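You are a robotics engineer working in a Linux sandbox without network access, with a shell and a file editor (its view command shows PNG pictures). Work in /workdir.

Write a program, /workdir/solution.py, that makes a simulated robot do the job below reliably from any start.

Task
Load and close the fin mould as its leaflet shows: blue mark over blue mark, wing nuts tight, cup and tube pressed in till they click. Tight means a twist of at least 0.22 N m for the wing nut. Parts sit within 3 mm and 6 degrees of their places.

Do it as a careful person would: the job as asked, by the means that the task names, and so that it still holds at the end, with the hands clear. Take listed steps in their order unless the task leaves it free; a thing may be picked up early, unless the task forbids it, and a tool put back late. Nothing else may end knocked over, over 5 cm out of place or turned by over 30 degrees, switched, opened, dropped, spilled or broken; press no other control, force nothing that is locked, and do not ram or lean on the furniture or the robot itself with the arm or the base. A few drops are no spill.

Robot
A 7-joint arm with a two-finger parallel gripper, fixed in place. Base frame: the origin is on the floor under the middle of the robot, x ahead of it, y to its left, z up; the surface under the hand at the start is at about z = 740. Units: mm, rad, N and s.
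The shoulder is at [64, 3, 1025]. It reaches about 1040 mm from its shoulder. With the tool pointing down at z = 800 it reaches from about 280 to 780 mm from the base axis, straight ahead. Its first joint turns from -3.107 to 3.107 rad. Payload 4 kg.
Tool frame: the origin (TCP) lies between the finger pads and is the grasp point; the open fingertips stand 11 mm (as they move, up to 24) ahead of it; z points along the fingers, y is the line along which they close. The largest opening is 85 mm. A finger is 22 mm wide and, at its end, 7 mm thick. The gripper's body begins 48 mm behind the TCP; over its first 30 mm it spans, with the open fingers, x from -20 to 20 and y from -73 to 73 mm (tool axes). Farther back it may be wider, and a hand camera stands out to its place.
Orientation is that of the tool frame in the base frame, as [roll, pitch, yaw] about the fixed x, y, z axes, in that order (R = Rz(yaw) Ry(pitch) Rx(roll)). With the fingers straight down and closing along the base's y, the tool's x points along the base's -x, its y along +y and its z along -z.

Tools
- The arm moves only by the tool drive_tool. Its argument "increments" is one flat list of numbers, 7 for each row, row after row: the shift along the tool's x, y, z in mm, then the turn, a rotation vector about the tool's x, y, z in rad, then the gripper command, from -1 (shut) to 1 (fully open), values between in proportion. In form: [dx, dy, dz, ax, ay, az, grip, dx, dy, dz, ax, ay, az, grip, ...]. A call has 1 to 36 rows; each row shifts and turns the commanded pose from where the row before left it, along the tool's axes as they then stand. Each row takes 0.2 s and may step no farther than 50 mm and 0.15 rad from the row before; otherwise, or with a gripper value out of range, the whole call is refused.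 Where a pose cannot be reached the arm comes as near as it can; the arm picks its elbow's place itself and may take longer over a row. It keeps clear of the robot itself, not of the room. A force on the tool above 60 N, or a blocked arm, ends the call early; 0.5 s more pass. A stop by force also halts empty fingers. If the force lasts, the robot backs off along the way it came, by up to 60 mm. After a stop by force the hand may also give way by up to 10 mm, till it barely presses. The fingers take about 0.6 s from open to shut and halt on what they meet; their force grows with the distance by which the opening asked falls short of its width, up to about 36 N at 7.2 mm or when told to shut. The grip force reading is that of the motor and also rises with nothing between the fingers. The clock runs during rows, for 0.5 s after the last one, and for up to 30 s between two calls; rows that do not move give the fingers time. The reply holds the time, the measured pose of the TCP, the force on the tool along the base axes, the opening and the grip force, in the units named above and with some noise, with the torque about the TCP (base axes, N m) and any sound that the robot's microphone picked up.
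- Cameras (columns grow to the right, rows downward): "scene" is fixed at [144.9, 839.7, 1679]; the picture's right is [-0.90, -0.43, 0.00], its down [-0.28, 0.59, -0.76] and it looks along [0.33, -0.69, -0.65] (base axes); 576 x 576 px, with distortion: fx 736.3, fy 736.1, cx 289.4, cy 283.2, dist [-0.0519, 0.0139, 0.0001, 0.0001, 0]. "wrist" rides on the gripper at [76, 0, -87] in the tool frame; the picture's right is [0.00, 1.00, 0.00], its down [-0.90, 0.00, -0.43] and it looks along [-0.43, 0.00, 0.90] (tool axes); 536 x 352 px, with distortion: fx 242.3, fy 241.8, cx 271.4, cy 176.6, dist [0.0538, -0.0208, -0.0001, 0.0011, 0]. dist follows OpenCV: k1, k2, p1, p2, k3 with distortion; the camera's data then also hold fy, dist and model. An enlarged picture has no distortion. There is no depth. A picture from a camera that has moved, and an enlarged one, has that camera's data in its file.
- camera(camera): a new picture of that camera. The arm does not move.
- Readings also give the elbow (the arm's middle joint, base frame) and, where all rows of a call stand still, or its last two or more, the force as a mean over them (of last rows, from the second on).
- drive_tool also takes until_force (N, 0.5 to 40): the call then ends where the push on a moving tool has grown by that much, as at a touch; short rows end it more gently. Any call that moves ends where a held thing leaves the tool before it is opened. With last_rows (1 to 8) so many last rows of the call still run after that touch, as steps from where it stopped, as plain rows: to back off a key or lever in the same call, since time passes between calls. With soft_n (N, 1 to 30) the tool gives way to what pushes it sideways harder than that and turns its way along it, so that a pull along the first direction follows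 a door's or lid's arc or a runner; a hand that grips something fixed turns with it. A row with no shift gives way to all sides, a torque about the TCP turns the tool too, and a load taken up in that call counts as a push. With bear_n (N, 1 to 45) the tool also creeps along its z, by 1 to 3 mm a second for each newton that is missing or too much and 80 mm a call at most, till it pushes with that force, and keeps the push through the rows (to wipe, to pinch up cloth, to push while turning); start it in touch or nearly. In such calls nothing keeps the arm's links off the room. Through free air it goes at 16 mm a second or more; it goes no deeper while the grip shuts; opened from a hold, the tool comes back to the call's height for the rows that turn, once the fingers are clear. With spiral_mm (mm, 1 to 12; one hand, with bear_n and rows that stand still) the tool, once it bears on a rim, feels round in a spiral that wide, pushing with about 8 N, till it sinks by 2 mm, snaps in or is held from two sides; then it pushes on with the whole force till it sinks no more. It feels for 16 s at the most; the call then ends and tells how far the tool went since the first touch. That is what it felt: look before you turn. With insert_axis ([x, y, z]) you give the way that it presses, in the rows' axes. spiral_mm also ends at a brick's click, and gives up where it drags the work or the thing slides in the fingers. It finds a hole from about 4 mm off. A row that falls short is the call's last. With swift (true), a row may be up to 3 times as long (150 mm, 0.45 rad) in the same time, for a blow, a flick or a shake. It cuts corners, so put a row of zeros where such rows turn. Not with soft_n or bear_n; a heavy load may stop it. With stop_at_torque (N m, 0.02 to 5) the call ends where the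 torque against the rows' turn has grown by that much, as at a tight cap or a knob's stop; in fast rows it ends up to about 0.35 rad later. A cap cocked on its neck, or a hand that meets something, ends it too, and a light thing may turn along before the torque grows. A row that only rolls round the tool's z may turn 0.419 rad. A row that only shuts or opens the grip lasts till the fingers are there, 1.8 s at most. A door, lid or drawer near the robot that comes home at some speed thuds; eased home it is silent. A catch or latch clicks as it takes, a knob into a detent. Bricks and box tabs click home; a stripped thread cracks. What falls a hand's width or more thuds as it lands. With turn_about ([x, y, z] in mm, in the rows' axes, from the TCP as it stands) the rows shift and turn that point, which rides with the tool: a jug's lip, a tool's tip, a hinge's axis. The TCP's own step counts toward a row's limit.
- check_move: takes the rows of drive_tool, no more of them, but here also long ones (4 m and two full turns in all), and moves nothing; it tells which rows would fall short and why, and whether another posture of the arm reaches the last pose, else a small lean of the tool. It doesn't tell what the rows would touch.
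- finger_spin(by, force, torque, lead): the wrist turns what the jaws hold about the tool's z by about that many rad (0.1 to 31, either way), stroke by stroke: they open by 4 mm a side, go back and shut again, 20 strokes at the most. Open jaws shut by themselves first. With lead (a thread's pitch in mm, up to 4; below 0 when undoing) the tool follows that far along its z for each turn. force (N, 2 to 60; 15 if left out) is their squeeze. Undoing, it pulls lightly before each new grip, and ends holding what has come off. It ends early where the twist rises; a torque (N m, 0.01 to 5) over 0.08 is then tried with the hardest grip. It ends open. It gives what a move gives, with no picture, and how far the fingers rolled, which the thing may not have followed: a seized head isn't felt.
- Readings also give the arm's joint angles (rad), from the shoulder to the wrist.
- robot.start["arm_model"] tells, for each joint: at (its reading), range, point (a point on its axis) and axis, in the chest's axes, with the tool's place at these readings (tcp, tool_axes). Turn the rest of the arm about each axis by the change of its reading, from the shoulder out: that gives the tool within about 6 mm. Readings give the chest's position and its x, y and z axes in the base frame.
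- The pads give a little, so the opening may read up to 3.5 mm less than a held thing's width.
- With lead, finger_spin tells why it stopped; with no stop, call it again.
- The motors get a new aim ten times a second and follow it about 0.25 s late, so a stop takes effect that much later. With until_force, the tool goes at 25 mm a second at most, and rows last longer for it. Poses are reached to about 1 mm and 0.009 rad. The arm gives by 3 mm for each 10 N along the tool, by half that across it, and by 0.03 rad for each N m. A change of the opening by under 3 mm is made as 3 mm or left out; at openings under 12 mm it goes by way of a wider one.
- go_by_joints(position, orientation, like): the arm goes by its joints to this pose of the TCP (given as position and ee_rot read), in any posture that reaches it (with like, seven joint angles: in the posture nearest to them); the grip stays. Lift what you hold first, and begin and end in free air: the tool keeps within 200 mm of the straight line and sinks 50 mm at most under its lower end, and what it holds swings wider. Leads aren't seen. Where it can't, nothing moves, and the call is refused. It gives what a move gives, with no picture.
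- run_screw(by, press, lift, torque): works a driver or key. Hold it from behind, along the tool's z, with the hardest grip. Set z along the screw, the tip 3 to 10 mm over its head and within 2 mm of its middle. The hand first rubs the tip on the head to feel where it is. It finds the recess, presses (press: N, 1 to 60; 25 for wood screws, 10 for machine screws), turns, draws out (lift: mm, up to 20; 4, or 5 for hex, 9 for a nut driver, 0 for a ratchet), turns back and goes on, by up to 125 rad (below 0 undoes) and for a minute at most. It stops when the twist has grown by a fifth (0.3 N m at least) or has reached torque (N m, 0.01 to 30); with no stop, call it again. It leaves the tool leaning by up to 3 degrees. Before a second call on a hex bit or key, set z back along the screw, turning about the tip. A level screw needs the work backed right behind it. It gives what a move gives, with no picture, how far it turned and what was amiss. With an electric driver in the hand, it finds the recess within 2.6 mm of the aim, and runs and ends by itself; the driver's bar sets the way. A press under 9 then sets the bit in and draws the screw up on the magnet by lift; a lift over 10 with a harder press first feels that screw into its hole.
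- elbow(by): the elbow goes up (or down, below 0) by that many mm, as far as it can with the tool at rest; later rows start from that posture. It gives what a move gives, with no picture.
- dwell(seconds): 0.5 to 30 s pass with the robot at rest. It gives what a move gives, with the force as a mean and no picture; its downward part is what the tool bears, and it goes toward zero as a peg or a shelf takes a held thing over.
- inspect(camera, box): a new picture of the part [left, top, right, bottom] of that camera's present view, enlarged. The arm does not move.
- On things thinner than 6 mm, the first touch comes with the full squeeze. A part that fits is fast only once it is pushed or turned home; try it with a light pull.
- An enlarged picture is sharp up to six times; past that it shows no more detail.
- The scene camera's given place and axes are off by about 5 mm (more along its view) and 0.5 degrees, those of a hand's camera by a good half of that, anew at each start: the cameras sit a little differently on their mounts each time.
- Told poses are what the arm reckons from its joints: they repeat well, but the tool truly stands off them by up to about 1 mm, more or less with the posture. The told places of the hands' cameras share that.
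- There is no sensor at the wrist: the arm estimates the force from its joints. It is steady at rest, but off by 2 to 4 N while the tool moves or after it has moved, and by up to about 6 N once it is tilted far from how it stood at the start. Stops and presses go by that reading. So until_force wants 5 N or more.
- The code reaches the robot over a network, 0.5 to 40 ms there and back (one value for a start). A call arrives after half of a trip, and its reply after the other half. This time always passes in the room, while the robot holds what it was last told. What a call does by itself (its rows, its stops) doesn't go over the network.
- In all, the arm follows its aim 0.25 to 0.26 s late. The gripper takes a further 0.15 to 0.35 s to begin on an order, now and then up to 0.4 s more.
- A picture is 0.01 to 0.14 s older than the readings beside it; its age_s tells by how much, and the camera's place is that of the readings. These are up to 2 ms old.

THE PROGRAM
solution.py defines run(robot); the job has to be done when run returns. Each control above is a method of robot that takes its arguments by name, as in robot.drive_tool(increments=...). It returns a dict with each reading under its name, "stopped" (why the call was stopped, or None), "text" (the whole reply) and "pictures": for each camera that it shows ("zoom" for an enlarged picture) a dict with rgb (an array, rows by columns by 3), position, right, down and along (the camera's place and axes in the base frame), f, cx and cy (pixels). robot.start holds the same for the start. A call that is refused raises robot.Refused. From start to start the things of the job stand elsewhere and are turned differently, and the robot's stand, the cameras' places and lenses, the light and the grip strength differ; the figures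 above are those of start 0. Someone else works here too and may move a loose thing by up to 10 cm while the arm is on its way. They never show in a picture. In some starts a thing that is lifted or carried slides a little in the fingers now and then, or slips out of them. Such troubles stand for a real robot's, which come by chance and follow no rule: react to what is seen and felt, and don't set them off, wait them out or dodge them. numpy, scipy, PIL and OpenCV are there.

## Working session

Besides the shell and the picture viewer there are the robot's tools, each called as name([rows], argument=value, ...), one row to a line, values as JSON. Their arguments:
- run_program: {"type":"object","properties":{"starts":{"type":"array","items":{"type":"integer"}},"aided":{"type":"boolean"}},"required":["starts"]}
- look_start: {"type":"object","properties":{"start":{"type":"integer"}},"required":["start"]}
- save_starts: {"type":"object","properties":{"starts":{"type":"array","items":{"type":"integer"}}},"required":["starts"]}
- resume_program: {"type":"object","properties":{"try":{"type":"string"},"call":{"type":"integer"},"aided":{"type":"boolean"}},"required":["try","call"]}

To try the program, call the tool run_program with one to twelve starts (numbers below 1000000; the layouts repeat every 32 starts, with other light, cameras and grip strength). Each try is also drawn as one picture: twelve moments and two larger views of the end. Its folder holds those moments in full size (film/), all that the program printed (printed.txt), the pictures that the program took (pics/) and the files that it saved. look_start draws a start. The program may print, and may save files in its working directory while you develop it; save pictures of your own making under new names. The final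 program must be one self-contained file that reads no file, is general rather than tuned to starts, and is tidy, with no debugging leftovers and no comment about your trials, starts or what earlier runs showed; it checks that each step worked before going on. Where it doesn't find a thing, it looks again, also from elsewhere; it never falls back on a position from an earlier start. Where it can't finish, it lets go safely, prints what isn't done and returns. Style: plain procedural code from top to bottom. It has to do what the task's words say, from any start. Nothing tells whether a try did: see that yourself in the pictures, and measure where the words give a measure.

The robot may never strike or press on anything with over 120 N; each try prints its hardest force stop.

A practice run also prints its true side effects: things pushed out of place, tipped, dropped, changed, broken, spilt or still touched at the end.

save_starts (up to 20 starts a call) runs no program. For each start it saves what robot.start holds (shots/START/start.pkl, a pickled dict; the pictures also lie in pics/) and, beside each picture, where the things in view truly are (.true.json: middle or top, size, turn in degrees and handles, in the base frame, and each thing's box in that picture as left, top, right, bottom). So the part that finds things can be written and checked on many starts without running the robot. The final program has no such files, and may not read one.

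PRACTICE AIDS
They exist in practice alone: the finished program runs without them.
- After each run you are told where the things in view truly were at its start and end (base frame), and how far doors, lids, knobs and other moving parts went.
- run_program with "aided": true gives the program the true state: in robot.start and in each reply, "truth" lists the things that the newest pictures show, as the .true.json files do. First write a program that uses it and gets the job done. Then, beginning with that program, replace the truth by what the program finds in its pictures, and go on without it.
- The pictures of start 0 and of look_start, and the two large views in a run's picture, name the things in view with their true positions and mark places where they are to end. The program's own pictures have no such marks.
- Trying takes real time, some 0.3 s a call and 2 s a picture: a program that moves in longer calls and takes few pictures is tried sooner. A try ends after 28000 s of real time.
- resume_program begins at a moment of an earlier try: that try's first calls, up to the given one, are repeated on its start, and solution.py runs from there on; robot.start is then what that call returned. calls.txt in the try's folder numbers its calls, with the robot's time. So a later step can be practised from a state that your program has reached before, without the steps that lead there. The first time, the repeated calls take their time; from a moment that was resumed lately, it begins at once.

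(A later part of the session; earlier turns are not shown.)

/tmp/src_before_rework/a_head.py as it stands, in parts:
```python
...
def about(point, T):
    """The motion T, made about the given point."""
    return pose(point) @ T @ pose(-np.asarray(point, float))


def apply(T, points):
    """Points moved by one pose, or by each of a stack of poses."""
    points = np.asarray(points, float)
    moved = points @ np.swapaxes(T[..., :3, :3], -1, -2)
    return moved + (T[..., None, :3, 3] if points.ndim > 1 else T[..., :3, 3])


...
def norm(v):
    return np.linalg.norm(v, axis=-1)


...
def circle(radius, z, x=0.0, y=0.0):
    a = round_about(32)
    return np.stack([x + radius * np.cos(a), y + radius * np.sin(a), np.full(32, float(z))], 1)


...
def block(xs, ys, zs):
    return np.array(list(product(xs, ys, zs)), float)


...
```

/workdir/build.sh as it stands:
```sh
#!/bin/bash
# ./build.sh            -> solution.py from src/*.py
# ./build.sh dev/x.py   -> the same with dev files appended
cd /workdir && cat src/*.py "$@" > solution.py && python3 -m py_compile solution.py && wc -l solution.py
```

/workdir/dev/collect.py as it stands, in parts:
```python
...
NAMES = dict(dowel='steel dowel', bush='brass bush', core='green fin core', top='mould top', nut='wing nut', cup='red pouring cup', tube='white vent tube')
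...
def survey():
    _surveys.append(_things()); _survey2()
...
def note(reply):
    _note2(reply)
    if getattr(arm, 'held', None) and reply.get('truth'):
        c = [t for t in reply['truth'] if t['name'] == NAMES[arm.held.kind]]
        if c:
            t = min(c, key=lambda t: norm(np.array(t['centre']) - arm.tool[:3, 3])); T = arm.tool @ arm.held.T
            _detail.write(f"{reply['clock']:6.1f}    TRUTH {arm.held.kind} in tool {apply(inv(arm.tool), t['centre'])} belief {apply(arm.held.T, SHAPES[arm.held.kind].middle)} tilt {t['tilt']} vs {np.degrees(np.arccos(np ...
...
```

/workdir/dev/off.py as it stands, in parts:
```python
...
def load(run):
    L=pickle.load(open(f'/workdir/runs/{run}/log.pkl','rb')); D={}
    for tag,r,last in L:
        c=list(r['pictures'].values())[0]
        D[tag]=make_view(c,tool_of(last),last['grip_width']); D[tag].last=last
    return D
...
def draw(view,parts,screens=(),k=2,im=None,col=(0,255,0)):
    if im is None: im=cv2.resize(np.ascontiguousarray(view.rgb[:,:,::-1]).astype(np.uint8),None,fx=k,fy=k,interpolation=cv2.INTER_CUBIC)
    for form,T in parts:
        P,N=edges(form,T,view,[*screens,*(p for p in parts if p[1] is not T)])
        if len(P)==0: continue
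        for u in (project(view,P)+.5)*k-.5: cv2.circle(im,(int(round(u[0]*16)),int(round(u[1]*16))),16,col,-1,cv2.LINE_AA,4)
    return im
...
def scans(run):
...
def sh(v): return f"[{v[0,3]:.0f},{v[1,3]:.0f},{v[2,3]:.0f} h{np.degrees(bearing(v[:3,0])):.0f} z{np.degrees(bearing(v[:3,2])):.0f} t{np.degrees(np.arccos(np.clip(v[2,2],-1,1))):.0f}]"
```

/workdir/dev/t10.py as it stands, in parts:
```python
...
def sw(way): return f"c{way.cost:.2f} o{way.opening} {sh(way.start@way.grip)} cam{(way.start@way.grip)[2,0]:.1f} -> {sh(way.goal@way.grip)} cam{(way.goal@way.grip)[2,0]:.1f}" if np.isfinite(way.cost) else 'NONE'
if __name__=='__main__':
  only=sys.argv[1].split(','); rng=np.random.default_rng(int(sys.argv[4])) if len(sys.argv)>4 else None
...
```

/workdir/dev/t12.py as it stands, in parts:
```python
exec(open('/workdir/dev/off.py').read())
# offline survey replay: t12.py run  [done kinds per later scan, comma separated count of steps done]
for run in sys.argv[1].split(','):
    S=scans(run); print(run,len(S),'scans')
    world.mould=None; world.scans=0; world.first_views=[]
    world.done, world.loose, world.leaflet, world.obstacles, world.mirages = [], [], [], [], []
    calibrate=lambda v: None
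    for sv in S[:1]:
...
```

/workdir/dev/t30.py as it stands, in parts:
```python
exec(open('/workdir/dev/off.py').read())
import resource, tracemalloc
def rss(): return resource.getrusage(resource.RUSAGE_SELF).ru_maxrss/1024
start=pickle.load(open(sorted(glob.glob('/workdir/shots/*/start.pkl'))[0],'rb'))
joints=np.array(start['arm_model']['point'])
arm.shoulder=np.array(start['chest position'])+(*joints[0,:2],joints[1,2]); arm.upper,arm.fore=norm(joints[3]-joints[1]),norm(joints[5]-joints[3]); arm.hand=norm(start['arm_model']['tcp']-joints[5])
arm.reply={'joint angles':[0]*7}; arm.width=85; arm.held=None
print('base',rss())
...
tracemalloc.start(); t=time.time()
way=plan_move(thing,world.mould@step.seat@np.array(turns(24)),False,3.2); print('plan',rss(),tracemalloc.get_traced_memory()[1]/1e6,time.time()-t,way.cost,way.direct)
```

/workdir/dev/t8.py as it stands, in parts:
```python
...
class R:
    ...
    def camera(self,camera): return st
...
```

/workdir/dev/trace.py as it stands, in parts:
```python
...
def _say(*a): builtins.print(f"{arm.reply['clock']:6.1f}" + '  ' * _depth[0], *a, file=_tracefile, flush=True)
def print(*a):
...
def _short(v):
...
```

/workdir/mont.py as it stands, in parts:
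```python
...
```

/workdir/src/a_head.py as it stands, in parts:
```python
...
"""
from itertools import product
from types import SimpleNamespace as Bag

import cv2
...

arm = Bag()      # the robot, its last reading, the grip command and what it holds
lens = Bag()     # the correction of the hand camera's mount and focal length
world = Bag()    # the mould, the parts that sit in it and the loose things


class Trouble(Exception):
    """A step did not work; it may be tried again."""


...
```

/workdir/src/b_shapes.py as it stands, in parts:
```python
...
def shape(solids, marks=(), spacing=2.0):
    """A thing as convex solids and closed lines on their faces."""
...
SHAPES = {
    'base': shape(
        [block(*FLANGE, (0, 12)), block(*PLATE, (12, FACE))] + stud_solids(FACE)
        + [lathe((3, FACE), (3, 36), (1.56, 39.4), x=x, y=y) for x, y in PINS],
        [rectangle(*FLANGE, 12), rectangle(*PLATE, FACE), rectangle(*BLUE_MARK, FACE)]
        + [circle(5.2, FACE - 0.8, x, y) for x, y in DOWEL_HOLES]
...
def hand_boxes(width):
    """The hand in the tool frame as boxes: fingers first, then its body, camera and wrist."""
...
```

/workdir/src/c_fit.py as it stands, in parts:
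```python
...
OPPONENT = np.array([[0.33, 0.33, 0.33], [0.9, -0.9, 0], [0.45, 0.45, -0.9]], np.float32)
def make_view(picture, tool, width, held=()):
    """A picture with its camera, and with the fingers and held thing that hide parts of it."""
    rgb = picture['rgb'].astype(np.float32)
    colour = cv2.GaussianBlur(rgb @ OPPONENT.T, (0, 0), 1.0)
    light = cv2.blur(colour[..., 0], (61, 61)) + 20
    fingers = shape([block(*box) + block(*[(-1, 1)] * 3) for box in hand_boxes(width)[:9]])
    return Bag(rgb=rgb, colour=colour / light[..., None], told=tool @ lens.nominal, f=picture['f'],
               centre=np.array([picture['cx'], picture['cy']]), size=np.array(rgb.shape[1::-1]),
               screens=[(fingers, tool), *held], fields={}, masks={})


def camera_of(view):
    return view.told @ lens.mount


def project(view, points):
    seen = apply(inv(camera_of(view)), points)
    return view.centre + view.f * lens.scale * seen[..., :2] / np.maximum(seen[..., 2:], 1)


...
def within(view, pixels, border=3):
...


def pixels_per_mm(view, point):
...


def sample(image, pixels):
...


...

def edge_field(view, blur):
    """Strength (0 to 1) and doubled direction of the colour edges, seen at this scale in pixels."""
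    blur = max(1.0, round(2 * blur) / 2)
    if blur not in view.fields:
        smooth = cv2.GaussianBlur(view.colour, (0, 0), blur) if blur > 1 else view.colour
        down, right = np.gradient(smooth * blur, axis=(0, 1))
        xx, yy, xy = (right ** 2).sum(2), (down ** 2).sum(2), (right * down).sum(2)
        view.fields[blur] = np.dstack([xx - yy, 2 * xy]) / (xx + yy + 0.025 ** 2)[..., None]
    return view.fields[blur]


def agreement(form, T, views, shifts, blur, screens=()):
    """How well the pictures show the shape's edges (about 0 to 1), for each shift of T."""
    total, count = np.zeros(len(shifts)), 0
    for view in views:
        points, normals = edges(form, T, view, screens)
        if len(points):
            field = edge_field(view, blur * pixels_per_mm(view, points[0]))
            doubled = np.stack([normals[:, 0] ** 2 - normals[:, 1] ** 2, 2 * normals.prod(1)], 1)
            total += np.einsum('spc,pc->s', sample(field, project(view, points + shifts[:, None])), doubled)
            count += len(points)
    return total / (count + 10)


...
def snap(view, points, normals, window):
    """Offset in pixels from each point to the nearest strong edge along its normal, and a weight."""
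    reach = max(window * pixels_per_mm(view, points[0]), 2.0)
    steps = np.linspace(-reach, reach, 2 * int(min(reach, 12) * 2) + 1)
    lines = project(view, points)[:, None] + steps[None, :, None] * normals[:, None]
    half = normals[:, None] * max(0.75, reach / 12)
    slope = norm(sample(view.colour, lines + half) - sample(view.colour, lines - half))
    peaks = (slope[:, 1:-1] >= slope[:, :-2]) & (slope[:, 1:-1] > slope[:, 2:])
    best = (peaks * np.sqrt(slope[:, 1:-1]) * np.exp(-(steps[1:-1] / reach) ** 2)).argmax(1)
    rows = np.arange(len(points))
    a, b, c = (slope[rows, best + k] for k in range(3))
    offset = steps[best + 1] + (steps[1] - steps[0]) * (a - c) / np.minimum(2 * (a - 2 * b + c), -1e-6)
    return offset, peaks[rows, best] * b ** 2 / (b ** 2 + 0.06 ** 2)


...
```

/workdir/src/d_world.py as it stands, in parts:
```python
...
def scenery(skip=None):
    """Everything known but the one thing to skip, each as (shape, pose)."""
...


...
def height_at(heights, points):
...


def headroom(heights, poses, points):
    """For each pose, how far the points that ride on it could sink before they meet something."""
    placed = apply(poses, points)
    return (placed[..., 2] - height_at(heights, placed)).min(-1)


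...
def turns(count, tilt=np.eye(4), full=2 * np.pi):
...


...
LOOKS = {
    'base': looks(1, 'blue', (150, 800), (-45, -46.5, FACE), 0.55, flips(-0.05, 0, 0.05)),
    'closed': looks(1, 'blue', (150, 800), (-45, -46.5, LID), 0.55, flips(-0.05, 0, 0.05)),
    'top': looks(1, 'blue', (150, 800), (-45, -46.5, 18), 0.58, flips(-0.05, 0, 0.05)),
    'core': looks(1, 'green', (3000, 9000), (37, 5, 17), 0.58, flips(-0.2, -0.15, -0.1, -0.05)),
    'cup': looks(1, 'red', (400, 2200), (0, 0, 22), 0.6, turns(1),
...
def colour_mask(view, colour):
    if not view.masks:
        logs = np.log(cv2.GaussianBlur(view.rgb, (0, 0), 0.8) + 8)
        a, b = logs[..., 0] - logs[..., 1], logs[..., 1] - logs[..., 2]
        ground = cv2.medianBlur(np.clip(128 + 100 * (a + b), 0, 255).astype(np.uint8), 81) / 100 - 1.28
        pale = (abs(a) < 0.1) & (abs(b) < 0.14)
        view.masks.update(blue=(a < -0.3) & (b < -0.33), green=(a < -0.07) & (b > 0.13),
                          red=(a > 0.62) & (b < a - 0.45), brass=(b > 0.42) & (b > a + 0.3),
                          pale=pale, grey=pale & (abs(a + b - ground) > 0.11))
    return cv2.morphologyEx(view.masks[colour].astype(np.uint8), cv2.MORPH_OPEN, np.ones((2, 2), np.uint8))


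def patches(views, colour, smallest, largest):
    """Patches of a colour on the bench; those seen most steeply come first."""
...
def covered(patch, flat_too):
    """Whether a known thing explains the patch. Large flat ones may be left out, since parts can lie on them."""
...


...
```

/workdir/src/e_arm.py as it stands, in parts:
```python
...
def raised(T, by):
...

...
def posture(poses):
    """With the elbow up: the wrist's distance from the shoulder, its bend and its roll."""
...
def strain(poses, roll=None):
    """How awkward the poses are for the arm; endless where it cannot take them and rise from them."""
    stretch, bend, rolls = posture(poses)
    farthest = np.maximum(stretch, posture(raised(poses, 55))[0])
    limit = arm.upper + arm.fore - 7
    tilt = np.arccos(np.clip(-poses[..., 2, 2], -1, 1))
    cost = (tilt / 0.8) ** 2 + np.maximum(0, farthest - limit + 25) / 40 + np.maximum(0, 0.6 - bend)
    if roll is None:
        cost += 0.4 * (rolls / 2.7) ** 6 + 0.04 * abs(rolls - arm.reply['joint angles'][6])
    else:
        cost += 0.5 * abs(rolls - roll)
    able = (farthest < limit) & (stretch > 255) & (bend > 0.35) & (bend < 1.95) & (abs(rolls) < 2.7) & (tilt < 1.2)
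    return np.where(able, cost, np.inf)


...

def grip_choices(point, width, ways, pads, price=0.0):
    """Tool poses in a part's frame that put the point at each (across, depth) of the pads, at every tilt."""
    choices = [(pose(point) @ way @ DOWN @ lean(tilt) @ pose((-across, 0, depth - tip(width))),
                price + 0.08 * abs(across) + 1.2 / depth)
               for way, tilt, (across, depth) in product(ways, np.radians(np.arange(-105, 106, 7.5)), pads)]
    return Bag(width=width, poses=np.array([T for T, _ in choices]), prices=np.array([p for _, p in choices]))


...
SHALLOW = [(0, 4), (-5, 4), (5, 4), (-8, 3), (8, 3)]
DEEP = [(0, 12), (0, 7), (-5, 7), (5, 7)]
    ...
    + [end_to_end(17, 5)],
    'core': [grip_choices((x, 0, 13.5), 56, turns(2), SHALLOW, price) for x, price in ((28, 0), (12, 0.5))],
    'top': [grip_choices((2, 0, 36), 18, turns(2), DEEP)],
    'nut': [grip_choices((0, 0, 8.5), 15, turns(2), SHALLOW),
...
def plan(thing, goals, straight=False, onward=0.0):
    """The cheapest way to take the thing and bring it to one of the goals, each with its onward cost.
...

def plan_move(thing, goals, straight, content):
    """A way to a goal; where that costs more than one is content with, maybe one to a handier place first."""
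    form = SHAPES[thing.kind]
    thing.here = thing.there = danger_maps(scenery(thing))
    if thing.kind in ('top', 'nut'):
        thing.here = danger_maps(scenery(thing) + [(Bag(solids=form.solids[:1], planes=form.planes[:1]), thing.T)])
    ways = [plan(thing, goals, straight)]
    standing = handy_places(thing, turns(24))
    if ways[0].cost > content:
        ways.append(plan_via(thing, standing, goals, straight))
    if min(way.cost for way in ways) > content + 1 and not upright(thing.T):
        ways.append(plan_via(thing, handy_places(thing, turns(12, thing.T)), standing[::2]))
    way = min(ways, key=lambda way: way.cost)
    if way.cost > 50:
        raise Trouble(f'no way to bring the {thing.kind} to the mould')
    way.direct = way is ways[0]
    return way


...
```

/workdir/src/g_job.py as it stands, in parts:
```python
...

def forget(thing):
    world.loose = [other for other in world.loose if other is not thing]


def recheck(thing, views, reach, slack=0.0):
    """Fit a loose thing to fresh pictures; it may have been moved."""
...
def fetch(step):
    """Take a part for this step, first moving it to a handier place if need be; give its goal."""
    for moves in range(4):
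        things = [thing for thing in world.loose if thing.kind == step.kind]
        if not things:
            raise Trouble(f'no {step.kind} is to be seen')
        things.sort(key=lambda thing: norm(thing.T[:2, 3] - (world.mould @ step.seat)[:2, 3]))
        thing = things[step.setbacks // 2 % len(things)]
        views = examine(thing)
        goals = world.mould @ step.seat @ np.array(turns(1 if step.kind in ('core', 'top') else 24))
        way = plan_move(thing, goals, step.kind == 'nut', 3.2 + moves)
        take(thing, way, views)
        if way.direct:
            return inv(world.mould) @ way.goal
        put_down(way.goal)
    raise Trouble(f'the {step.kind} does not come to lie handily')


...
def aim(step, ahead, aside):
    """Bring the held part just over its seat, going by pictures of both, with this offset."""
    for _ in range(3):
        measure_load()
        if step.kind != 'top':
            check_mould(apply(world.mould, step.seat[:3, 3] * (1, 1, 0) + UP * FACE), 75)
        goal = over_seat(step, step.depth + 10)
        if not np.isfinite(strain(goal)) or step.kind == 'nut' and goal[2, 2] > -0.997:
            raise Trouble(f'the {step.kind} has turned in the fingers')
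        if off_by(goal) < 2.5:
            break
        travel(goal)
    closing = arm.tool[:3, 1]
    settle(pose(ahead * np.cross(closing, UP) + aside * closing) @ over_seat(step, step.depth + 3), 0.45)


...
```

```bash
cd /workdir && python3 - <<'E'
def sub(p,*pairs):
    s=open(p).read()
    for a,b in pairs:
        assert s.count(a)==1,(p,a,s.count(a))
        s=s.replace(a,b)
    open(p,'w').write(s)
sub('src/a_head.py',
("from itertools import product\nfrom types import SimpleNamespace as Bag\n","from functools import lru_cache\nfrom itertools import product\n"),
("""arm = Bag()      # the robot, its last reading, the grip command and what it holds
lens = Bag()     # the correction of the hand camera's mount and focal length
world = Bag()    # the mould, the parts that sit in it and the loose things


class Trouble(Exception):
    \"\"\"A step did not work; it may be tried again.\"\"\"
""","""
class Bag:
    \"\"\"A plain record.\"\"\"

    def __init__(self, **fields):
        vars(self).update(fields)


class Trouble(Exception):
    \"\"\"A step did not work; it may be tried again.\"\"\"


arm = Bag()      # the robot, its last reading, the grip command and what it holds
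lens = Bag()     # the correction of the hand camera's mount and focal length
world = Bag()    # the mould, the parts that sit in it and the loose things
"""))
sub('src/c_fit.py',
("""    rgb = picture['rgb'].astype(np.float32)
    colour = cv2.GaussianBlur(rgb @ OPPONENT.T, (0, 0), 1.0)
    light = cv2.blur(colour[..., 0], (61, 61)) + 20
    fingers = shape([block(*box) + block(*[(-1, 1)] * 3) for box in hand_boxes(width)[:9]])
    return Bag(rgb=rgb, colour=colour / light[..., None], told=tool @ lens.nominal, f=picture['f'],
               centre=np.array([picture['cx'], picture['cy']]), size=np.array(rgb.shape[1::-1]),
               screens=[(fingers, tool), *held], fields={}, masks={})
""","""    fingers = shape([block(*box) + block(*[(-1, 1)] * 3) for box in hand_boxes(width)[:9]])
    return Bag(rgb=picture['rgb'], told=tool @ lens.nominal, f=picture['f'],
               centre=np.array([picture['cx'], picture['cy']]), size=np.array(picture['rgb'].shape[1::-1]),
               screens=[(fingers, tool), *held], masks={})


@lru_cache(14)
def tones(view):
    \"\"\"Brightness and two colour differences, in shares of the light round about.\"\"\"
    image = cv2.GaussianBlur(cv2.transform(view.rgb.astype(np.float32), OPPONENT), (0, 0), 1.0)
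    return image / (cv2.blur(image[..., 0], (61, 61)) + 20)[..., None]
"""),
("""def edge_field(view, blur):
""","""@lru_cache(24)
def edge_field(view, blur):
"""),
("""    blur = max(1.0, round(2 * blur) / 2)
    if blur not in view.fields:
        smooth = cv2.GaussianBlur(view.colour, (0, 0), blur) if blur > 1 else view.colour
        down, right = np.gradient(smooth * blur, axis=(0, 1))
        xx, yy, xy = (right ** 2).sum(2), (down ** 2).sum(2), (right * down).sum(2)
        view.fields[blur] = np.dstack([xx - yy, 2 * xy]) / (xx + yy + 0.025 ** 2)[..., None]
    return view.fields[blur]
""","""    smooth = cv2.GaussianBlur(tones(view), (0, 0), blur) if blur > 1 else tones(view)
    right, down = (cv2.Sobel(smooth, -1, *order, ksize=1, scale=blur / 2) for order in ((1, 0), (0, 1)))
    xx, yy, xy = (np.einsum('ijk,ijk->ij', a, b) for a, b in ((right, right), (down, down), (right, down)))
    return np.dstack([xx - yy, 2 * xy]) / (xx + yy + 0.025 ** 2)[..., None]
"""),
("field = edge_field(view, blur * pixels_per_mm(view, points[0]))","field = edge_field(view, max(1.0, round(2 * blur * pixels_per_mm(view, points[0])) / 2))"),
("norm(sample(view.colour, lines + half) - sample(view.colour, lines - half))","norm(sample(tones(view), lines + half) - sample(tones(view), lines - half))"))
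sub('src/d_world.py',
("cv2.GaussianBlur(view.rgb, (0, 0), 0.8)","cv2.GaussianBlur(view.rgb.astype(np.float32), (0, 0), 0.8)"),
("""    placed = apply(poses, points)
    return (placed[..., 2] - height_at(heights, placed)).min(-1)
""","""    batches = (apply(some, points) for some in np.array_split(poses, len(poses) * len(points) // 100000 + 1))
    return np.concatenate([(placed[..., 2] - height_at(heights, placed)).min(-1) for placed in batches])
"""))
sub('src/e_arm.py',
("""    farthest = np.maximum(stretch, posture(raised(poses, 55))[0])
""","""    farthest, sharpest = np.maximum((stretch, bend), posture(raised(poses, 55))[:2])
"""),
("""    cost = (tilt / 0.8) ** 2 + np.maximum(0, farthest - limit + 25) / 40 + np.maximum(0, 0.6 - bend)
""","""    cost = (tilt / 0.8) ** 2 + np.maximum(0, farthest - limit + 25) / 40
    cost += np.maximum(0, 0.6 - bend) + 3 * np.maximum(0, sharpest - 1.75)
"""),
("(bend > 0.35) & (bend < 1.95) & (abs(rolls) < 2.7) & (tilt < 1.2)\n    return np.where(able, cost, np.inf)","(bend > 0.35) & (sharpest < 1.97) & (abs(rolls) < 2.7)\n    return np.where(able & (tilt < 1.2), cost, np.inf)"),
("def grip_choices(point, width, ways, pads, price=0.0):","def grip_choices(point, width, ways, pads, price=0.0, most=105):"),
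("""at each (across, depth) of the pads, at every tilt.\"\"\"""","""at each (across, depth) of the pads.

    The hand tilts about the pads by up to the most, in degrees.
    \"\"\""""),
("np.radians(np.arange(-105, 106, 7.5))","np.radians(np.arange(-most, most + 1, 7.5))"),
("turns(2), SHALLOW, price) for x, price in ((28, 0), (12, 0.5))]","turns(2), SHALLOW, price, 30) for x, price in ((28, 0), (12, 0.5))]"),
("18, turns(2), DEEP)]","18, turns(2), DEEP, most=15)]"),
("""def plan_move(thing, goals, straight, content):
    \"\"\"A way to a goal; where that costs more than one is content with, maybe one to a handier place first.\"\"\"
""","""def plan_move(thing, goals, straight, bias):
    \"\"\"A way to a goal; where that, with the bias, costs much, maybe one to a handier place first.\"\"\"
"""),
("""    ways = [plan(thing, goals, straight)]
""","""    ways = [plan(thing, goals, straight, bias)]
"""),
("if ways[0].cost > content:","if ways[0].cost > 3.2:"),
("> content + 1 and not","> 4.2 and not"))
sub('src/g_job.py',
("""        way = plan_move(thing, goals, step.kind == 'nut', 3.2 + moves)
""","""        change_place = step.setbacks % 3 == 2 and not moves
        way = plan_move(thing, goals, step.kind == 'nut', 4 if change_place else -moves)
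"""),
("if not np.isfinite(strain(goal)) or step.kind == 'nut' and goal[2, 2] > -0.997:\n            raise Trouble(f'the {step.kind} has turned in the fingers')",
 "if step.kind == 'nut' and goal[2, 2] > -0.997:\n            raise Trouble('the nut has turned in the fingers')"),
("""def forget(thing):
    world.loose = [other for other in world.loose if other is not thing]


""",""),
("        forget(thing)\n        raise","        world.loose.remove(thing)\n        raise"),
("    forget(thing)\n    in_hand","    world.loose.remove(thing)\n    in_hand"))
E
sed -i 's/,False,3.2)/,False,0)/' dev/t30.py; grep -n "view.colour\|\.fields" src/*.py; python3 dev/t30.py 018_start4; python3 dev/t30.py 018_start6; python3 dev/t12.py 015_start0,015_start1
```

```text
base 83.671875
scans 98.7265625
survey 224.890625
plan 259.53515625 46.986068 8.214523315429688 3.397583977621342 False
base 84.13671875
scans 99.27734375
survey 226.8359375
plan 247.3671875 37.463505 7.825744390487671 5.08581772934142 False
015_start0 2 scans
[557,44,740 h-9 z-47 t0] top[606,222,740 h5 z123 t0] core[514,-338,740 h116 z88 t0] cup[615,-185,755 h72 z-13 t90] tube[704,-299,750 h-21 z150 t0] block[704,-279,740 h-90 z138 t0] nut[626,-282,740 h11 z-47 t0] nut[790,-378,740 h63 z-144 t0] bush[731,-108,740 h-20 z-3 t0] bush[785,-184,740 h-6 z-18 t0] dowel[531,-173,740 h-27 z-133 t0] dowel[747,21,740 h-69 z-27 t0] leaflet ['[864,-78,740 h-5 z0 t0]'] 7.6s
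015_start1 6 scans
[640,110,740 h161 z-43 t0] top[617,408,740 h-123 z-11 t0] core[467,-162,740 h-148 z58 t0] cup[654,-285,756 h179 z-90 t90] tube[708,-176,750 h-15 z165 t0] block[717,-158,740 h-117 z-173 t0] nut[563,-165,740 h26 z108 t0] nut[586,-83,740 h-89 z167 t0] bush[460,23,740 h-71 z63 t0] bush[434,-21,740 h-55 z51 t0] dowel[428,30,740 h55 z-151 t0] dowel[509,-37,740 h81 z-74 t0] leaflet ['[810,-98,740 h-7 z0 t0]'] 7.1s
```

```bash
cd /workdir && cat > dev/drops.py <<'E'


# ================================================================ DEV DROPS (fault injection: lets the part fall on its first carry)
import random
DROP_KINDS = dict(dowel=1, bush=1, core=1, top=1, nut=1, cup=1, tube=1)
_dropped = set(); _rng = [None]
_drive = drive
def drive(rows, **guards):
    k = len(world.done)
    if arm.held and not guards and len(rows) > 8 and k not in _dropped and traceback.extract_stack()[-2].name == 'travel':
        _dropped.add(k)
        _rng[0] = _rng[0] or random.Random(int(arm.robot.start['pictures']['wrist']['rgb'].sum()))
        if _rng[0].random() < DROP_KINDS[arm.held.kind]:
            n = _rng[0].randint(1, min(12, len(rows) - 3)); kind = arm.held.kind
            wide = float(np.clip((arm.width + 6) / 42.5 - 1, -1, 1))
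            inc = [float(v) for i, row in enumerate(rows[:n + 3]) for v in (*row, arm.grip if i < n else wide)]
            arm.held = None; arm.grip = wide
            note(arm.robot.drive_tool(increments=inc))
            r = arm.robot.dwell(seconds=2); note(r)
            r = arm.robot.camera(camera='scene')
            _say('DROP', kind, n, len(rows), _short(arm.tool), [(t['centre'], t['tilt']) for t in r.get('truth', []) if t['name'] == NAMES[kind]])
            raise Trouble(f'the {kind} was dropped')
    return _drive(rows, **guards)
E
./build.sh dev/trace.py dev/collect.py dev/drops.py
```

```text
1595 solution.py
```

run_program(starts=[4,5,6,7,8,10], aided=true)

```text
start 4: the program ran to its end; ended at 549 s after 550 calls; force stops 0; side effects: none; picture: runs/019_start4/film.png
truly, at the start (base frame, mm): fin mould middle [473.0, 95.0, 770.0], turned 101.0 degrees; steel dowel middle [620.0, 238.0, 758.0], turned 83.0 degrees; steel dowel middle [521.0, -141.0, 758.0], turned 174.0 degrees; brass bush middle [629.0, 144.0, 749.0], turned -111.0 degrees; brass bush middle [466.0, -65.0, 749.0], turned 64.0 degrees; green fin core middle [456.0, -245.0, 749.0], turned -15.0 degrees; mould top middle [556.0, 408.0, 764.0], turned -78.0 degrees; wing nut middle [579.0, -216.0, 751.0], turned -158.0 degrees; wing nut middle [632.0, 92.0, 751.0], turned -146.0 degrees; red pouring cup middle [636.0, -5.0, 755.0], turned 102.0 degrees; white vent tube middle [655.0, -148.0, 775.0], turned -90.0 degrees; drilled block middle [655.0, -130.0, 749.0], turned -90.0 degrees; zinc anode middle [465.0, -330.0, 748.0], turned -10.0 degrees; black cleat middle [585.0, -330.0, 748.0], turned 5.0 degrees
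truly, at the end (base frame, mm): fin mould middle [473.0, 95.0, 770.0], turned 101.0 degrees; steel dowel middle [432.0, 385.0, 745.0], turned 119.0 degrees; steel dowel middle [455.0, 0.0, 776.0], turned -137.0 degrees; brass bush middle [631.0, 143.0, 749.0], turned -113.0 degrees; brass bush middle [466.0, -65.0, 749.0], turned 64.0 degrees; green fin core middle [456.0, -245.0, 749.0], turned -15.0 degrees; mould top middle [556.0, 408.0, 764.0], turned -78.0 degrees; wing nut middle [579.0, -216.0, 751.0], turned -158.0 degrees; wing nut middle [632.0, 92.0, 751.0], turned -146.0 degrees; red pouring cup middle [636.0, -5.0, 755.0], turned 102.0 degrees; white vent tube middle [655.0, -148.0, 775.0], turned -90.0 degrees; brown mailer left inner wall middle [480.0, -446.0, 741.0], turned to 0.0 degrees (shut 90.0, open 0.0); brown mailer left wall top middle [480.0, -480.0, 741.0], turned to 0.0 degrees (shut 90.0, open 0.0); brown mailer left outer wall middle [480.0, -515.0, 741.0], turned to -0.0 degrees (shut 90.0, open 0.0); brown mailer left back ear middle [564.0, -526.0, 741.0], turned to 0.0 degrees (shut 90.0, open 0.0); zinc anode middle [465.0, -330.0, 748.0], turned -10.0 degrees
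truly, parts that move: brown mailer left inner wall turns from 90 (shut) to 0 (open) degrees: 0 at the start, 0 to 0 on the way, 0 at the end; brown mailer left wall top turns from 90 (shut) to 0 (open) degrees: 0 at the start, 0 to 0 on the way, 0 at the end; brown mailer left back ear turns from 90 (shut) to 0 (open) degrees: 0 at the start, 0 to 0 on the way, 0 at the end; brown mailer left outer wall turns from 90 (shut) to 0 (open) degrees: -0 at the start, -0 to -0 on the way, -0 at the end; brown mailer left front ear turns from 90 (shut) to 0 (open) degrees: -0 at the start, -0 to -0 on the way, -0 at the end
75 At the dowel: the dowel was dropped
161 At the dowel: the dowel was dropped
246 At the dowel: no way to bring the dowel to the mould
284 At the dowel: the dowel is not where it was
309 At the dowel: no dowel is to be seen
346 At the dowel: no dowel is to be seen
379 At the dowel: no dowel is to be seen
413 At the dowel: no dowel is to be seen
446 At the dowel: no dowel is to be seen
509 At the dowel: the dowel is not where it was
538 At the dowel: no dowel is to be seen
549 Not done: dowel, bush, bush, core, top, nut, nut, cup, tube

start 5: the program ran to its end; ended at 597 s after 596 calls; force stops 0; side effects: none; picture: runs/019_start5/film.png
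truly, at the start (base frame, mm): fin mould middle [660.0, 60.0, 770.0], turned -97.0 degrees; steel dowel middle [755.0, -208.0, 758.0], turned 117.0 degrees; steel dowel middle [533.0, -110.0, 758.0], turned 119.0 degrees; brass bush middle [540.0, -167.0, 749.0], turned -140.0 degrees; brass bush middle [583.0, -293.0, 749.0], turned -124.0 degrees; green fin core middle [358.0, -283.0, 749.0], turned -103.0 degrees; mould top middle [443.0, 172.0, 764.0], turned 118.0 degrees; wing nut middle [522.0, 3.0, 751.0], turned 137.0 degrees; wing nut middle [522.0, -260.0, 751.0], turned 104.0 degrees; red pouring cup middle [441.0, -277.0, 755.0], turned -145.0 degrees; white vent tube middle [659.0, -253.0, 775.0], turned -87.0 degrees; drilled block middle [658.0, -235.0, 749.0], turned -87.0 degrees; zinc anode middle [465.0, -430.0, 748.0], turned -10.0 degrees
truly, at the end (base frame, mm): fin mould middle [660.0, 60.0, 770.0], turned -97.0 degrees; steel dowel middle [706.0, 146.0, 776.0], turned 119.0 degrees; steel dowel middle [671.0, 14.0, 770.0], turned 153.0 degrees; brass bush middle [540.0, -167.0, 749.0], turned -140.0 degrees; brass bush middle [583.0, -293.0, 749.0], turned -124.0 degrees; green fin core middle [358.0, -283.0, 749.0], turned -103.0 degrees; mould top middle [443.0, 172.0, 764.0], turned 118.0 degrees; wing nut middle [522.0, 3.0, 751.0], turned 137.0 degrees; wing nut middle [522.0, -260.0, 751.0], turned 104.0 degrees; red pouring cup middle [441.0, -277.0, 755.0], turned -145.0 degrees; white vent tube middle [659.0, -253.0, 775.0], turned -87.0 degrees; fin mould leaflet middle [912.0, -1.0, 873.0], turned -89.0 degrees; drilled block middle [658.0, -235.0, 749.0], turned -87.0 degrees
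truly, parts that move: brown mailer left inner wall turns from 90 (shut) to 0 (open) degrees: 0 at the start, 0 to 0 on the way, 0 at the end; brown mailer left wall top turns from 90 (shut) to 0 (open) degrees: 0 at the start, 0 to 0 on the way, 0 at the end; brown mailer left outer wall turns from 90 (shut) to 0 (open) degrees: -0 at the start, -0 to -0 on the way, -0 at the end
69 At the dowel: the dowel was dropped
113 At the dowel: no way to bring the dowel to the mould
216 At the dowel: no way to bring the dowel to the mould
259 At the dowel: no way to bring the dowel to the mould
303 At the dowel: no way to bring the dowel to the mould
346 At the dowel: no way to bring the dowel to the mould
385 At the dowel: no way to bring the dowel to the mould
425 At the dowel: no way to bring the dowel to the mould
466 At the dowel: no way to bring the dowel to the mould
505 At the dowel: no way to bring the dowel to the mould
545 At the dowel: no way to bring the dowel to the mould
587 At the dowel: no way to bring the dowel to the mould
596 Not done: dowel, bush, bush, core, top, nut, nut, cup, tube

start 6: the program ran to its end; ended at 638 s after 761 calls; force stops 0; side effects: none; picture: runs/019_start6/film.png
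truly, at the start (base frame, mm): fin mould middle [553.0, 96.0, 770.0], turned -16.0 degrees; steel dowel middle [647.0, -151.0, 758.0], turned 140.0 degrees; steel dowel middle [545.0, -86.0, 758.0], turned -110.0 degrees; brass bush middle [501.0, -327.0, 749.0], turned 176.0 degrees; brass bush middle [491.0, -361.0, 749.0], turned 107.0 degrees; green fin core middle [495.0, -207.0, 749.0], turned -133.0 degrees; mould top middle [516.0, 346.0, 764.0], turned -168.0 degrees; wing nut middle [800.0, -19.0, 751.0], turned 2.0 degrees; wing nut middle [629.0, -337.0, 751.0], turned 87.0 degrees; red pouring cup middle [759.0, -337.0, 755.0], turned 101.0 degrees; white vent tube middle [740.0, -223.0, 775.0], turned -83.0 degrees
truly, at the end (base frame, mm): fin mould middle [553.0, 96.0, 770.0], turned -16.0 degrees; steel dowel middle [649.0, 106.0, 776.0], turned 179.0 degrees; steel dowel middle [476.0, 155.0, 776.0], turned -52.0 degrees; brass bush middle [511.0, 120.0, 774.0], turned -68.0 degrees; brass bush middle [504.0, 95.0, 774.0], turned -125.0 degrees; green fin core middle [462.0, -53.0, 749.0], turned -109.0 degrees; mould top middle [516.0, 346.0, 764.0], turned -168.0 degrees; wing nut middle [800.0, -19.0, 751.0], turned 2.0 degrees; wing nut middle [629.0, -337.0, 751.0], turned 87.0 degrees; red pouring cup middle [759.0, -337.0, 755.0], turned 101.0 degrees; white vent tube middle [740.0, -223.0, 775.0], turned -83.0 degrees; zinc anode middle [515.0, -430.0, 748.0], turned -10.0 degrees; brown mailer left inner wall middle [530.0, -546.0, 741.0], turned to 0.0 degrees (shut 90.0, open 0.0); black cleat middle [635.0, -430.0, 748.0], turned 5.0 degrees; brown mailer left wall top middle [530.0, -580.0, 741.0], turned to 0.0 degrees (shut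 90.0, open 0.0); brown mailer left outer wall middle [530.0, -615.0, 741.0], turned to -0.0 degrees (shut 90.0, open 0.0)
truly, parts that move: brown mailer left inner wall turns from 90 (shut) to 0 (open) degrees: 0 at the start, 0 to 0 on the way, 0 at the end; brown mailer left wall top turns from 90 (shut) to 0 (open) degrees: 0 at the start, 0 to 0 on the way, 0 at the end; brown mailer left outer wall turns from 90 (shut) to 0 (open) degrees: -0 at the start, -0 to -0 on the way, -0 at the end
71 At the dowel: the dowel was dropped
157 At the dowel: the dowel was dropped
237 At the bush: the bush was dropped
312 At the bush: the bush was dropped
386 At the core: the core was dropped
420 At the core: the core is not where it was
449 At the core: no core is to be seen
474 At the core: no core is to be seen
505 At the core: no core is to be seen
528 At the core: no core is to be seen
554 At the core: no core is to be seen
587 At the core: no core is to be seen
610 At the core: no core is to be seen
636 At the core: no core is to be seen
638 Not done: core, top, nut, nut, cup, tube

start 7: the program ran to its end; ended at 637 s after 770 calls; force stops 0; side effects: none; picture: runs/019_start7/film.png
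truly, at the start (base frame, mm): fin mould middle [489.0, 144.0, 770.0], turned 81.0 degrees; steel dowel middle [471.0, -56.0, 758.0], turned 12.0 degrees; steel dowel middle [582.0, -34.0, 758.0], turned 124.0 degrees; brass bush middle [663.0, 122.0, 749.0], turned 141.0 degrees; brass bush middle [518.0, -171.0, 749.0], turned -140.0 degrees; green fin core middle [418.0, -184.0, 749.0], turned -91.0 degrees; mould top middle [480.0, 428.0, 764.0], turned -101.0 degrees; wing nut middle [493.0, -108.0, 751.0], turned 115.0 degrees; wing nut middle [673.0, 186.0, 751.0], turned 99.0 degrees; red pouring cup middle [534.0, -229.0, 755.0], turned 129.0 degrees; white vent tube middle [678.0, -95.0, 775.0], turned -72.0 degrees; drilled block middle [673.0, -78.0, 749.0], turned -72.0 degrees
truly, at the end (base frame, mm): fin mould middle [489.0, 144.0, 770.0], turned 81.0 degrees; steel dowel middle [440.0, 60.0, 776.0], turned 42.0 degrees; steel dowel middle [466.0, 238.0, 776.0], turned 98.0 degrees; brass bush middle [470.0, 99.0, 774.0], turned 135.0 degrees; brass bush middle [495.0, 95.0, 774.0], turned -112.0 degrees; green fin core middle [414.0, -176.0, 749.0], turned -97.0 degrees; mould top middle [480.0, 428.0, 764.0], turned -101.0 degrees; wing nut middle [493.0, -108.0, 751.0], turned 115.0 degrees; wing nut middle [673.0, 186.0, 751.0], turned 99.0 degrees; red pouring cup middle [534.0, -229.0, 755.0], turned 129.0 degrees; white vent tube middle [678.0, -95.0, 775.0], turned -72.0 degrees
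truly, parts that move: brown mailer left inner wall turns from 90 (shut) to 0 (open) degrees: 0 at the start, 0 to 0 on the way, 0 at the end; brown mailer left wall top turns from 90 (shut) to 0 (open) degrees: 0 at the start, 0 to 0 on the way, 0 at the end; brown mailer left outer wall turns from 90 (shut) to 0 (open) degrees: -0 at the start, -0 to -0 on the way, -0 at the end; brown mailer left back ear turns from 90 (shut) to 0 (open) degrees: 0 at the start, 0 to 0 on the way, 0 at the end; brown mailer left front ear turns from 90 (shut) to 0 (open) degrees: -0 at the start, -0 to -0 on the way, -0 at the end
68 At the dowel: the dowel was dropped
157 At the dowel: the dowel was dropped
242 At the bush: the bush was dropped
315 At the bush: the bush was dropped
393 At the core: the core was dropped
422 At the core: no core is to be seen
447 At the core: no core is to be seen
474 At the core: no core is to be seen
505 At the core: no core is to be seen
528 At the core: no core is to be seen
554 At the core: no core is to be seen
585 At the core: no core is to be seen
608 At the core: no core is to be seen
634 At the core: no core is to be seen
636 Not done: core, top, nut, nut, cup, tube

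start 8: the program ran to its end; ended at 464 s after 524 calls; force stops 0; side effects: none; picture: runs/019_start8/film.png
truly, at the start (base frame, mm): fin mould middle [427.0, 157.0, 770.0], turned -86.0 degrees; steel dowel middle [635.0, 97.0, 758.0], turned -102.0 degrees; steel dowel middle [700.0, -59.0, 758.0], turned -169.0 degrees; brass bush middle [700.0, -251.0, 749.0], turned 77.0 degrees; brass bush middle [646.0, 148.0, 749.0], turned 24.0 degrees; green fin core middle [513.0, -59.0, 749.0], turned -82.0 degrees; mould top middle [683.0, 291.0, 764.0], turned -97.0 degrees; wing nut middle [464.0, -254.0, 751.0], turned 121.0 degrees; wing nut middle [598.0, 111.0, 751.0], turned -93.0 degrees; red pouring cup middle [679.0, 48.0, 755.0], turned 177.0 degrees; white vent tube middle [629.0, -184.0, 775.0], turned -85.0 degrees
truly, at the end (base frame, mm): fin mould middle [427.0, 157.0, 770.0], turned -86.0 degrees; steel dowel middle [611.0, 268.0, 745.0], turned 18.0 degrees; steel dowel middle [457.0, 249.0, 776.0], turned -126.0 degrees; brass bush middle [700.0, -251.0, 749.0], turned 77.0 degrees; brass bush middle [646.0, 148.0, 749.0], turned 24.0 degrees; green fin core middle [513.0, -59.0, 749.0], turned -82.0 degrees; mould top middle [683.0, 291.0, 764.0], turned -97.0 degrees; wing nut middle [464.0, -254.0, 751.0], turned 121.0 degrees; wing nut middle [598.0, 111.0, 751.0], turned -93.0 degrees; red pouring cup middle [679.0, 48.0, 755.0], turned 177.0 degrees; white vent tube middle [629.0, -184.0, 775.0], turned -85.0 degrees
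truly, parts that move: brown mailer left inner wall turns from 90 (shut) to 0 (open) degrees: 0 at the start, 0 to 0 on the way, 0 at the end; brown mailer left wall top turns from 90 (shut) to 0 (open) degrees: 0 at the start, 0 to 0 on the way, 0 at the end; brown mailer left outer wall turns from 90 (shut) to 0 (open) degrees: -0 at the start, -0 to -0 on the way, -0 at the end; brown mailer left back ear turns from 90 (shut) to 0 (open) degrees: 0 at the start, 0 to 0 on the way, 0 at the end; brown mailer left front ear turns from 90 (shut) to 0 (open) degrees: -0 at the start, -0 to -0 on the way, -0 at the end; brown mailer left lid wing turns from 90 (shut) to 0 (open) degrees: 0 at the start, 0 to 0 on the way, 0 at the end
63 At the dowel: the dowel was dropped
136 At the dowel: no dowel is to be seen
178 At the dowel: no way to bring the dowel to the mould
219 At the dowel: the dowel is not where it was
243 At the dowel: no dowel is to be seen
293 At the dowel: the dowel is not where it was
330 At the dowel: the dowel is not where it was
354 At the dowel: no dowel is to be seen
389 At the dowel: no dowel is to be seen
432 At the dowel: the dowel is not where it was
456 At the dowel: no dowel is to be seen
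464 Not done: dowel, bush, bush, core, top, nut, nut, cup, tube

start 10: the program ran to its end; ended at 479 s after 521 calls; force stops 0; side effects: none; picture: runs/019_start10/film.png
truly, at the start (base frame, mm): fin mould middle [539.0, 42.0, 770.0], turned 88.0 degrees; steel dowel middle [472.0, -195.0, 758.0], turned 52.0 degrees; steel dowel middle [406.0, -106.0, 758.0], turned 121.0 degrees; brass bush middle [413.0, -32.0, 749.0], turned 56.0 degrees; brass bush middle [503.0, -136.0, 749.0], turned 79.0 degrees; green fin core middle [400.0, 79.0, 749.0], turned -76.0 degrees; mould top middle [532.0, 301.0, 764.0], turned -30.0 degrees; wing nut middle [738.0, -54.0, 751.0], turned -44.0 degrees; wing nut middle [678.0, 150.0, 751.0], turned 134.0 degrees; red pouring cup middle [579.0, -122.0, 755.0], turned -67.0 degrees; white vent tube middle [668.0, -130.0, 775.0], turned -86.0 degrees
truly, at the end (base frame, mm): fin mould middle [539.0, 42.0, 770.0], turned 88.0 degrees; steel dowel middle [329.0, -257.0, 745.0], turned 50.0 degrees; steel dowel middle [500.0, -47.0, 776.0], turned 133.0 degrees; brass bush middle [413.0, -32.0, 749.0], turned 56.0 degrees; brass bush middle [503.0, -136.0, 749.0], turned 79.0 degrees; green fin core middle [400.0, 79.0, 749.0], turned -76.0 degrees; mould top middle [532.0, 301.0, 764.0], turned -30.0 degrees; wing nut middle [738.0, -54.0, 751.0], turned -44.0 degrees; wing nut middle [678.0, 150.0, 751.0], turned 134.0 degrees; red pouring cup middle [579.0, -122.0, 755.0], turned -67.0 degrees; white vent tube middle [668.0, -130.0, 775.0], turned -86.0 degrees
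truly, parts that move: brown mailer left inner wall turns from 90 (shut) to 0 (open) degrees: 0 at the start, 0 to 0 on the way, 0 at the end; brown mailer left wall top turns from 90 (shut) to 0 (open) degrees: 0 at the start, 0 to 0 on the way, 0 at the end; brown mailer left outer wall turns from 90 (shut) to 0 (open) degrees: -0 at the start, -0 to -0 on the way, -0 at the end; brown mailer left back ear turns from 90 (shut) to 0 (open) degrees: 0 at the start, 0 to 0 on the way, 0 at the end; brown mailer left front ear turns from 90 (shut) to 0 (open) degrees: -0 at the start, -0 to -0 on the way, -0 at the end
64 At the dowel: the dowel was dropped
155 At the dowel: the dowel was dropped
180 At the dowel: no dowel is to be seen
214 At the dowel: no dowel is to be seen
250 At the dowel: no dowel is to be seen
292 At the dowel: no dowel is to be seen
325 At the dowel: no dowel is to be seen
359 At the dowel: no dowel is to be seen
400 At the dowel: no dowel is to be seen
432 At the dowel: no dowel is to be seen
468 At the dowel: no dowel is to be seen
479 Not done: dowel, bush, bush, core, top, nut, nut, cup, tube
```

```bash
cd /workdir && grep -H DROP runs/019_*/trace.txt | cut -c6-220; cat > dev/t31.py <<'E'
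exec(open('/workdir/dev/off.py').read())
# replay later surveys: t31.py run index[,index]
start=pickle.load(open(sorted(glob.glob('/workdir/shots/*/start.pkl'))[0],'rb'))
joints=np.array(start['arm_model']['point'])
arm.shoulder=np.array(start['chest position'])+(*joints[0,:2],joints[1,2]); arm.upper,arm.fore=norm(joints[3]-joints[1]),norm(joints[5]-joints[3]); arm.hand=norm(start['arm_model']['tcp']-joints[5])
arm.reply={'joint angles':[0]*7}; arm.width=85; arm.held=None
def restore(run,i):
    global S,scan
    S=scans(run); st=pickle.load(open(f'/workdir/runs/{run}/surveys.pkl','rb'))[i]
    world.mould=st['mould']; world.done=[Bag(kind=k,seat=s) for k,s in st['done']]; world.loose=[Bag(kind=k,T=T) for k,T in st['loose']]
    world.mirages=list(st['mirages']); world.obstacles=[]; world.leaflet=[]; world.first_views=S[0] if i else []; world.scans=i
    scan=lambda: S[i]
    return {t.kind+str(t.T[:2,3].round(-1)) for t in world.loose}
calibrate=lambda v: None
def replay(run,i):
    restore(run,i); known=list(world.loose); t=time.time(); survey()
    print(run,i,'new:',' '.join(t.kind+sh(t.T)+str(apply(t.T,SHAPES[t.kind].middle).round()) for t in world.loose if t not in known),'lost:',[t.kind for t in known if t not in world.loose],f'{time.time()-t:.0f}s')
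if __name__=='__main__' and len(sys.argv)>2:
    for i in sys.argv[2].split(','): replay(sys.argv[1],int(i))
E
python3 dev/t31.py 019_start7 5; python3 dev/t31.py 019_start6 5,6
```

```text
019_start10/trace.txt:  64.5 DROP dowel 1 11 [452.5,-75.4,819.3 h-75 t0.4] [([472.0, -195.0, 758.0], 0), ([429.0, -91.0, 758.0], 0)]
019_start10/trace.txt: 154.8 DROP dowel 4 18 [484.2,-71.9,842.9 h-4 t0.4] [([329.0, -257.0, 745.0], 90), ([500.0, -47.0, 776.0], 0)]
019_start4/trace.txt:  75.3 DROP dowel 4 13 [474.7,-41.9,822.5 h-56 t0.4] [([620.0, 238.0, 758.0], 0), ([488.0, -69.0, 758.0], 0)]
019_start4/trace.txt: 160.7 DROP dowel 4 15 [500.7,200.9,849.5 h-2 t0.2] [([618.0, 151.0, 745.0], 90), ([455.0, 0.0, 776.0], 0)]
019_start5/trace.txt:  68.8 DROP dowel 6 15 [644.1,55.1,825.4 h-69 t0.4] [([755.0, -208.0, 758.0], 0), ([671.0, 14.0, 770.0], 90)]
019_start6/trace.txt:  71.2 DROP dowel 10 15 [476.0,155.1,833.2 h-61 t0.1] [([647.0, -151.0, 758.0], 0), ([482.0, 135.0, 792.0], 0)]
019_start6/trace.txt: 156.8 DROP dowel 11 17 [648.4,105.4,839.0 h44 t0.3] [([649.0, 88.0, 792.0], 0), ([476.0, 155.0, 776.0], 0)]
019_start6/trace.txt: 236.6 DROP bush 10 24 [503.9,-92.9,805.1 h53 t0.5] [([503.0, -125.0, 749.0], 0), ([491.0, -361.0, 749.0], 0)]
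019_start6/trace.txt: 311.7 DROP bush 8 26 [494.4,-164.7,801.7 h29 t0.3] [([511.0, 120.0, 774.0], 0), ([493.0, -221.0, 766.0], 0)]
019_start6/trace.txt: 385.7 DROP core 8 21 [523.0,-27.4,811.2 h-67 t0.1] [([519.0, -82.0, 749.0], 0)]
019_start7/trace.txt:  68.1 DROP dowel 4 9 [438.3,60.8,827.5 h-54 t0.3] [([443.0, 47.0, 792.0], 1), ([582.0, -34.0, 758.0], 0)]
019_start7/trace.txt: 156.7 DROP dowel 8 15 [492.0,179.9,826.3 h15 t0.1] [([440.0, 60.0, 776.0], 0), ([505.0, 148.0, 783.0], 0)]
019_start7/trace.txt: 241.9 DROP bush 3 14 [577.0,111.0,812.3 h40 t0.4] [([618.0, 115.0, 749.0], 0), ([518.0, -171.0, 749.0], 0)]
019_start7/trace.txt: 314.9 DROP bush 1 20 [513.9,-130.2,803.4 h-5 t0.1] [([470.0, 99.0, 774.0], 0), ([517.0, -171.0, 749.0], 0)]
019_start7/trace.txt: 393.3 DROP core 2 30 [426.0,-129.3,795.5 h-70 t0.1] [([414.0, -176.0, 749.0], 0)]
019_start8/trace.txt:  63.1 DROP dowel 7 14 [474.1,236.0,826.7 h-43 t0.4] [([611.0, 268.0, 745.0], 90), ([700.0, -59.0, 758.0], 0)]
019_start7 5 new:  lost: [] 1s
019_start6 5 new: core[523,-34,740 h-96 z-110 t0][518. -82. 749.] lost: [] 1s
019_start6 6 new:  lost: [] 1s
```

```bash
cd /workdir && cat > dev/t32.py <<'E'
import sys; A=sys.argv; sys.argv=A[:1]
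exec(open('/workdir/dev/t31.py').read())
run,i,kind=A[1],int(A[2]),A[3]; near=np.array([float(x) for x in A[4].split(',')])
replay(run,i); views=S[i]; sort=LOOKS[kind]
print('leaflet',[sh(T) for f,T in world.leaflet])
ims=[]
for p in patches(views,sort.colour,5,1e5):
    if norm(p.place[:2]-near[:2])<40:
        print(views.index(p.view),p.place.round(),'area',round(cv2.contourArea(cv2.convexHull(p.outline[:,:2].astype(np.float32)))),'whole',p.whole,'covered',covered(p,True),covered(p,False),'way',round(np.degrees(p.way)))
for k,v in enumerate(views):
    u=project(v,near)
    if within(v,u,-10):
        im=draw(v,scenery(),k=1); cv2.circle(im,tuple(u.astype(int).tolist()),30,(255,0,255),1); cv2.putText(im,str(k),(4,16),0,.55,(255,255,0),1); ims.append(im)
print(len(ims)); ims=ims[:6]; ims+=[ims[0]*0]*(-len(ims)%3); cv2.imwrite('/workdir/v/m.png',np.vstack([np.hstack(ims[j:j+3]) for j in range(0,len(ims),3)]))
E
python3 dev/t32.py 019_start7 5 core 414,-176,749
```

```text
019_start7 5 new:  lost: [] 1s
leaflet ['[782,59,740 h4 z0 t0]']
6 [ 415. -170.  740.] area 6632 whole False covered False False way 89
7 [ 415. -170.  740.] area 6627 whole False covered False False way 89
9 [ 414. -169.  740.] area 6632 whole False covered False False way 89
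10 [ 414. -169.  740.] area 6620 whole False covered False False way 88
4
```

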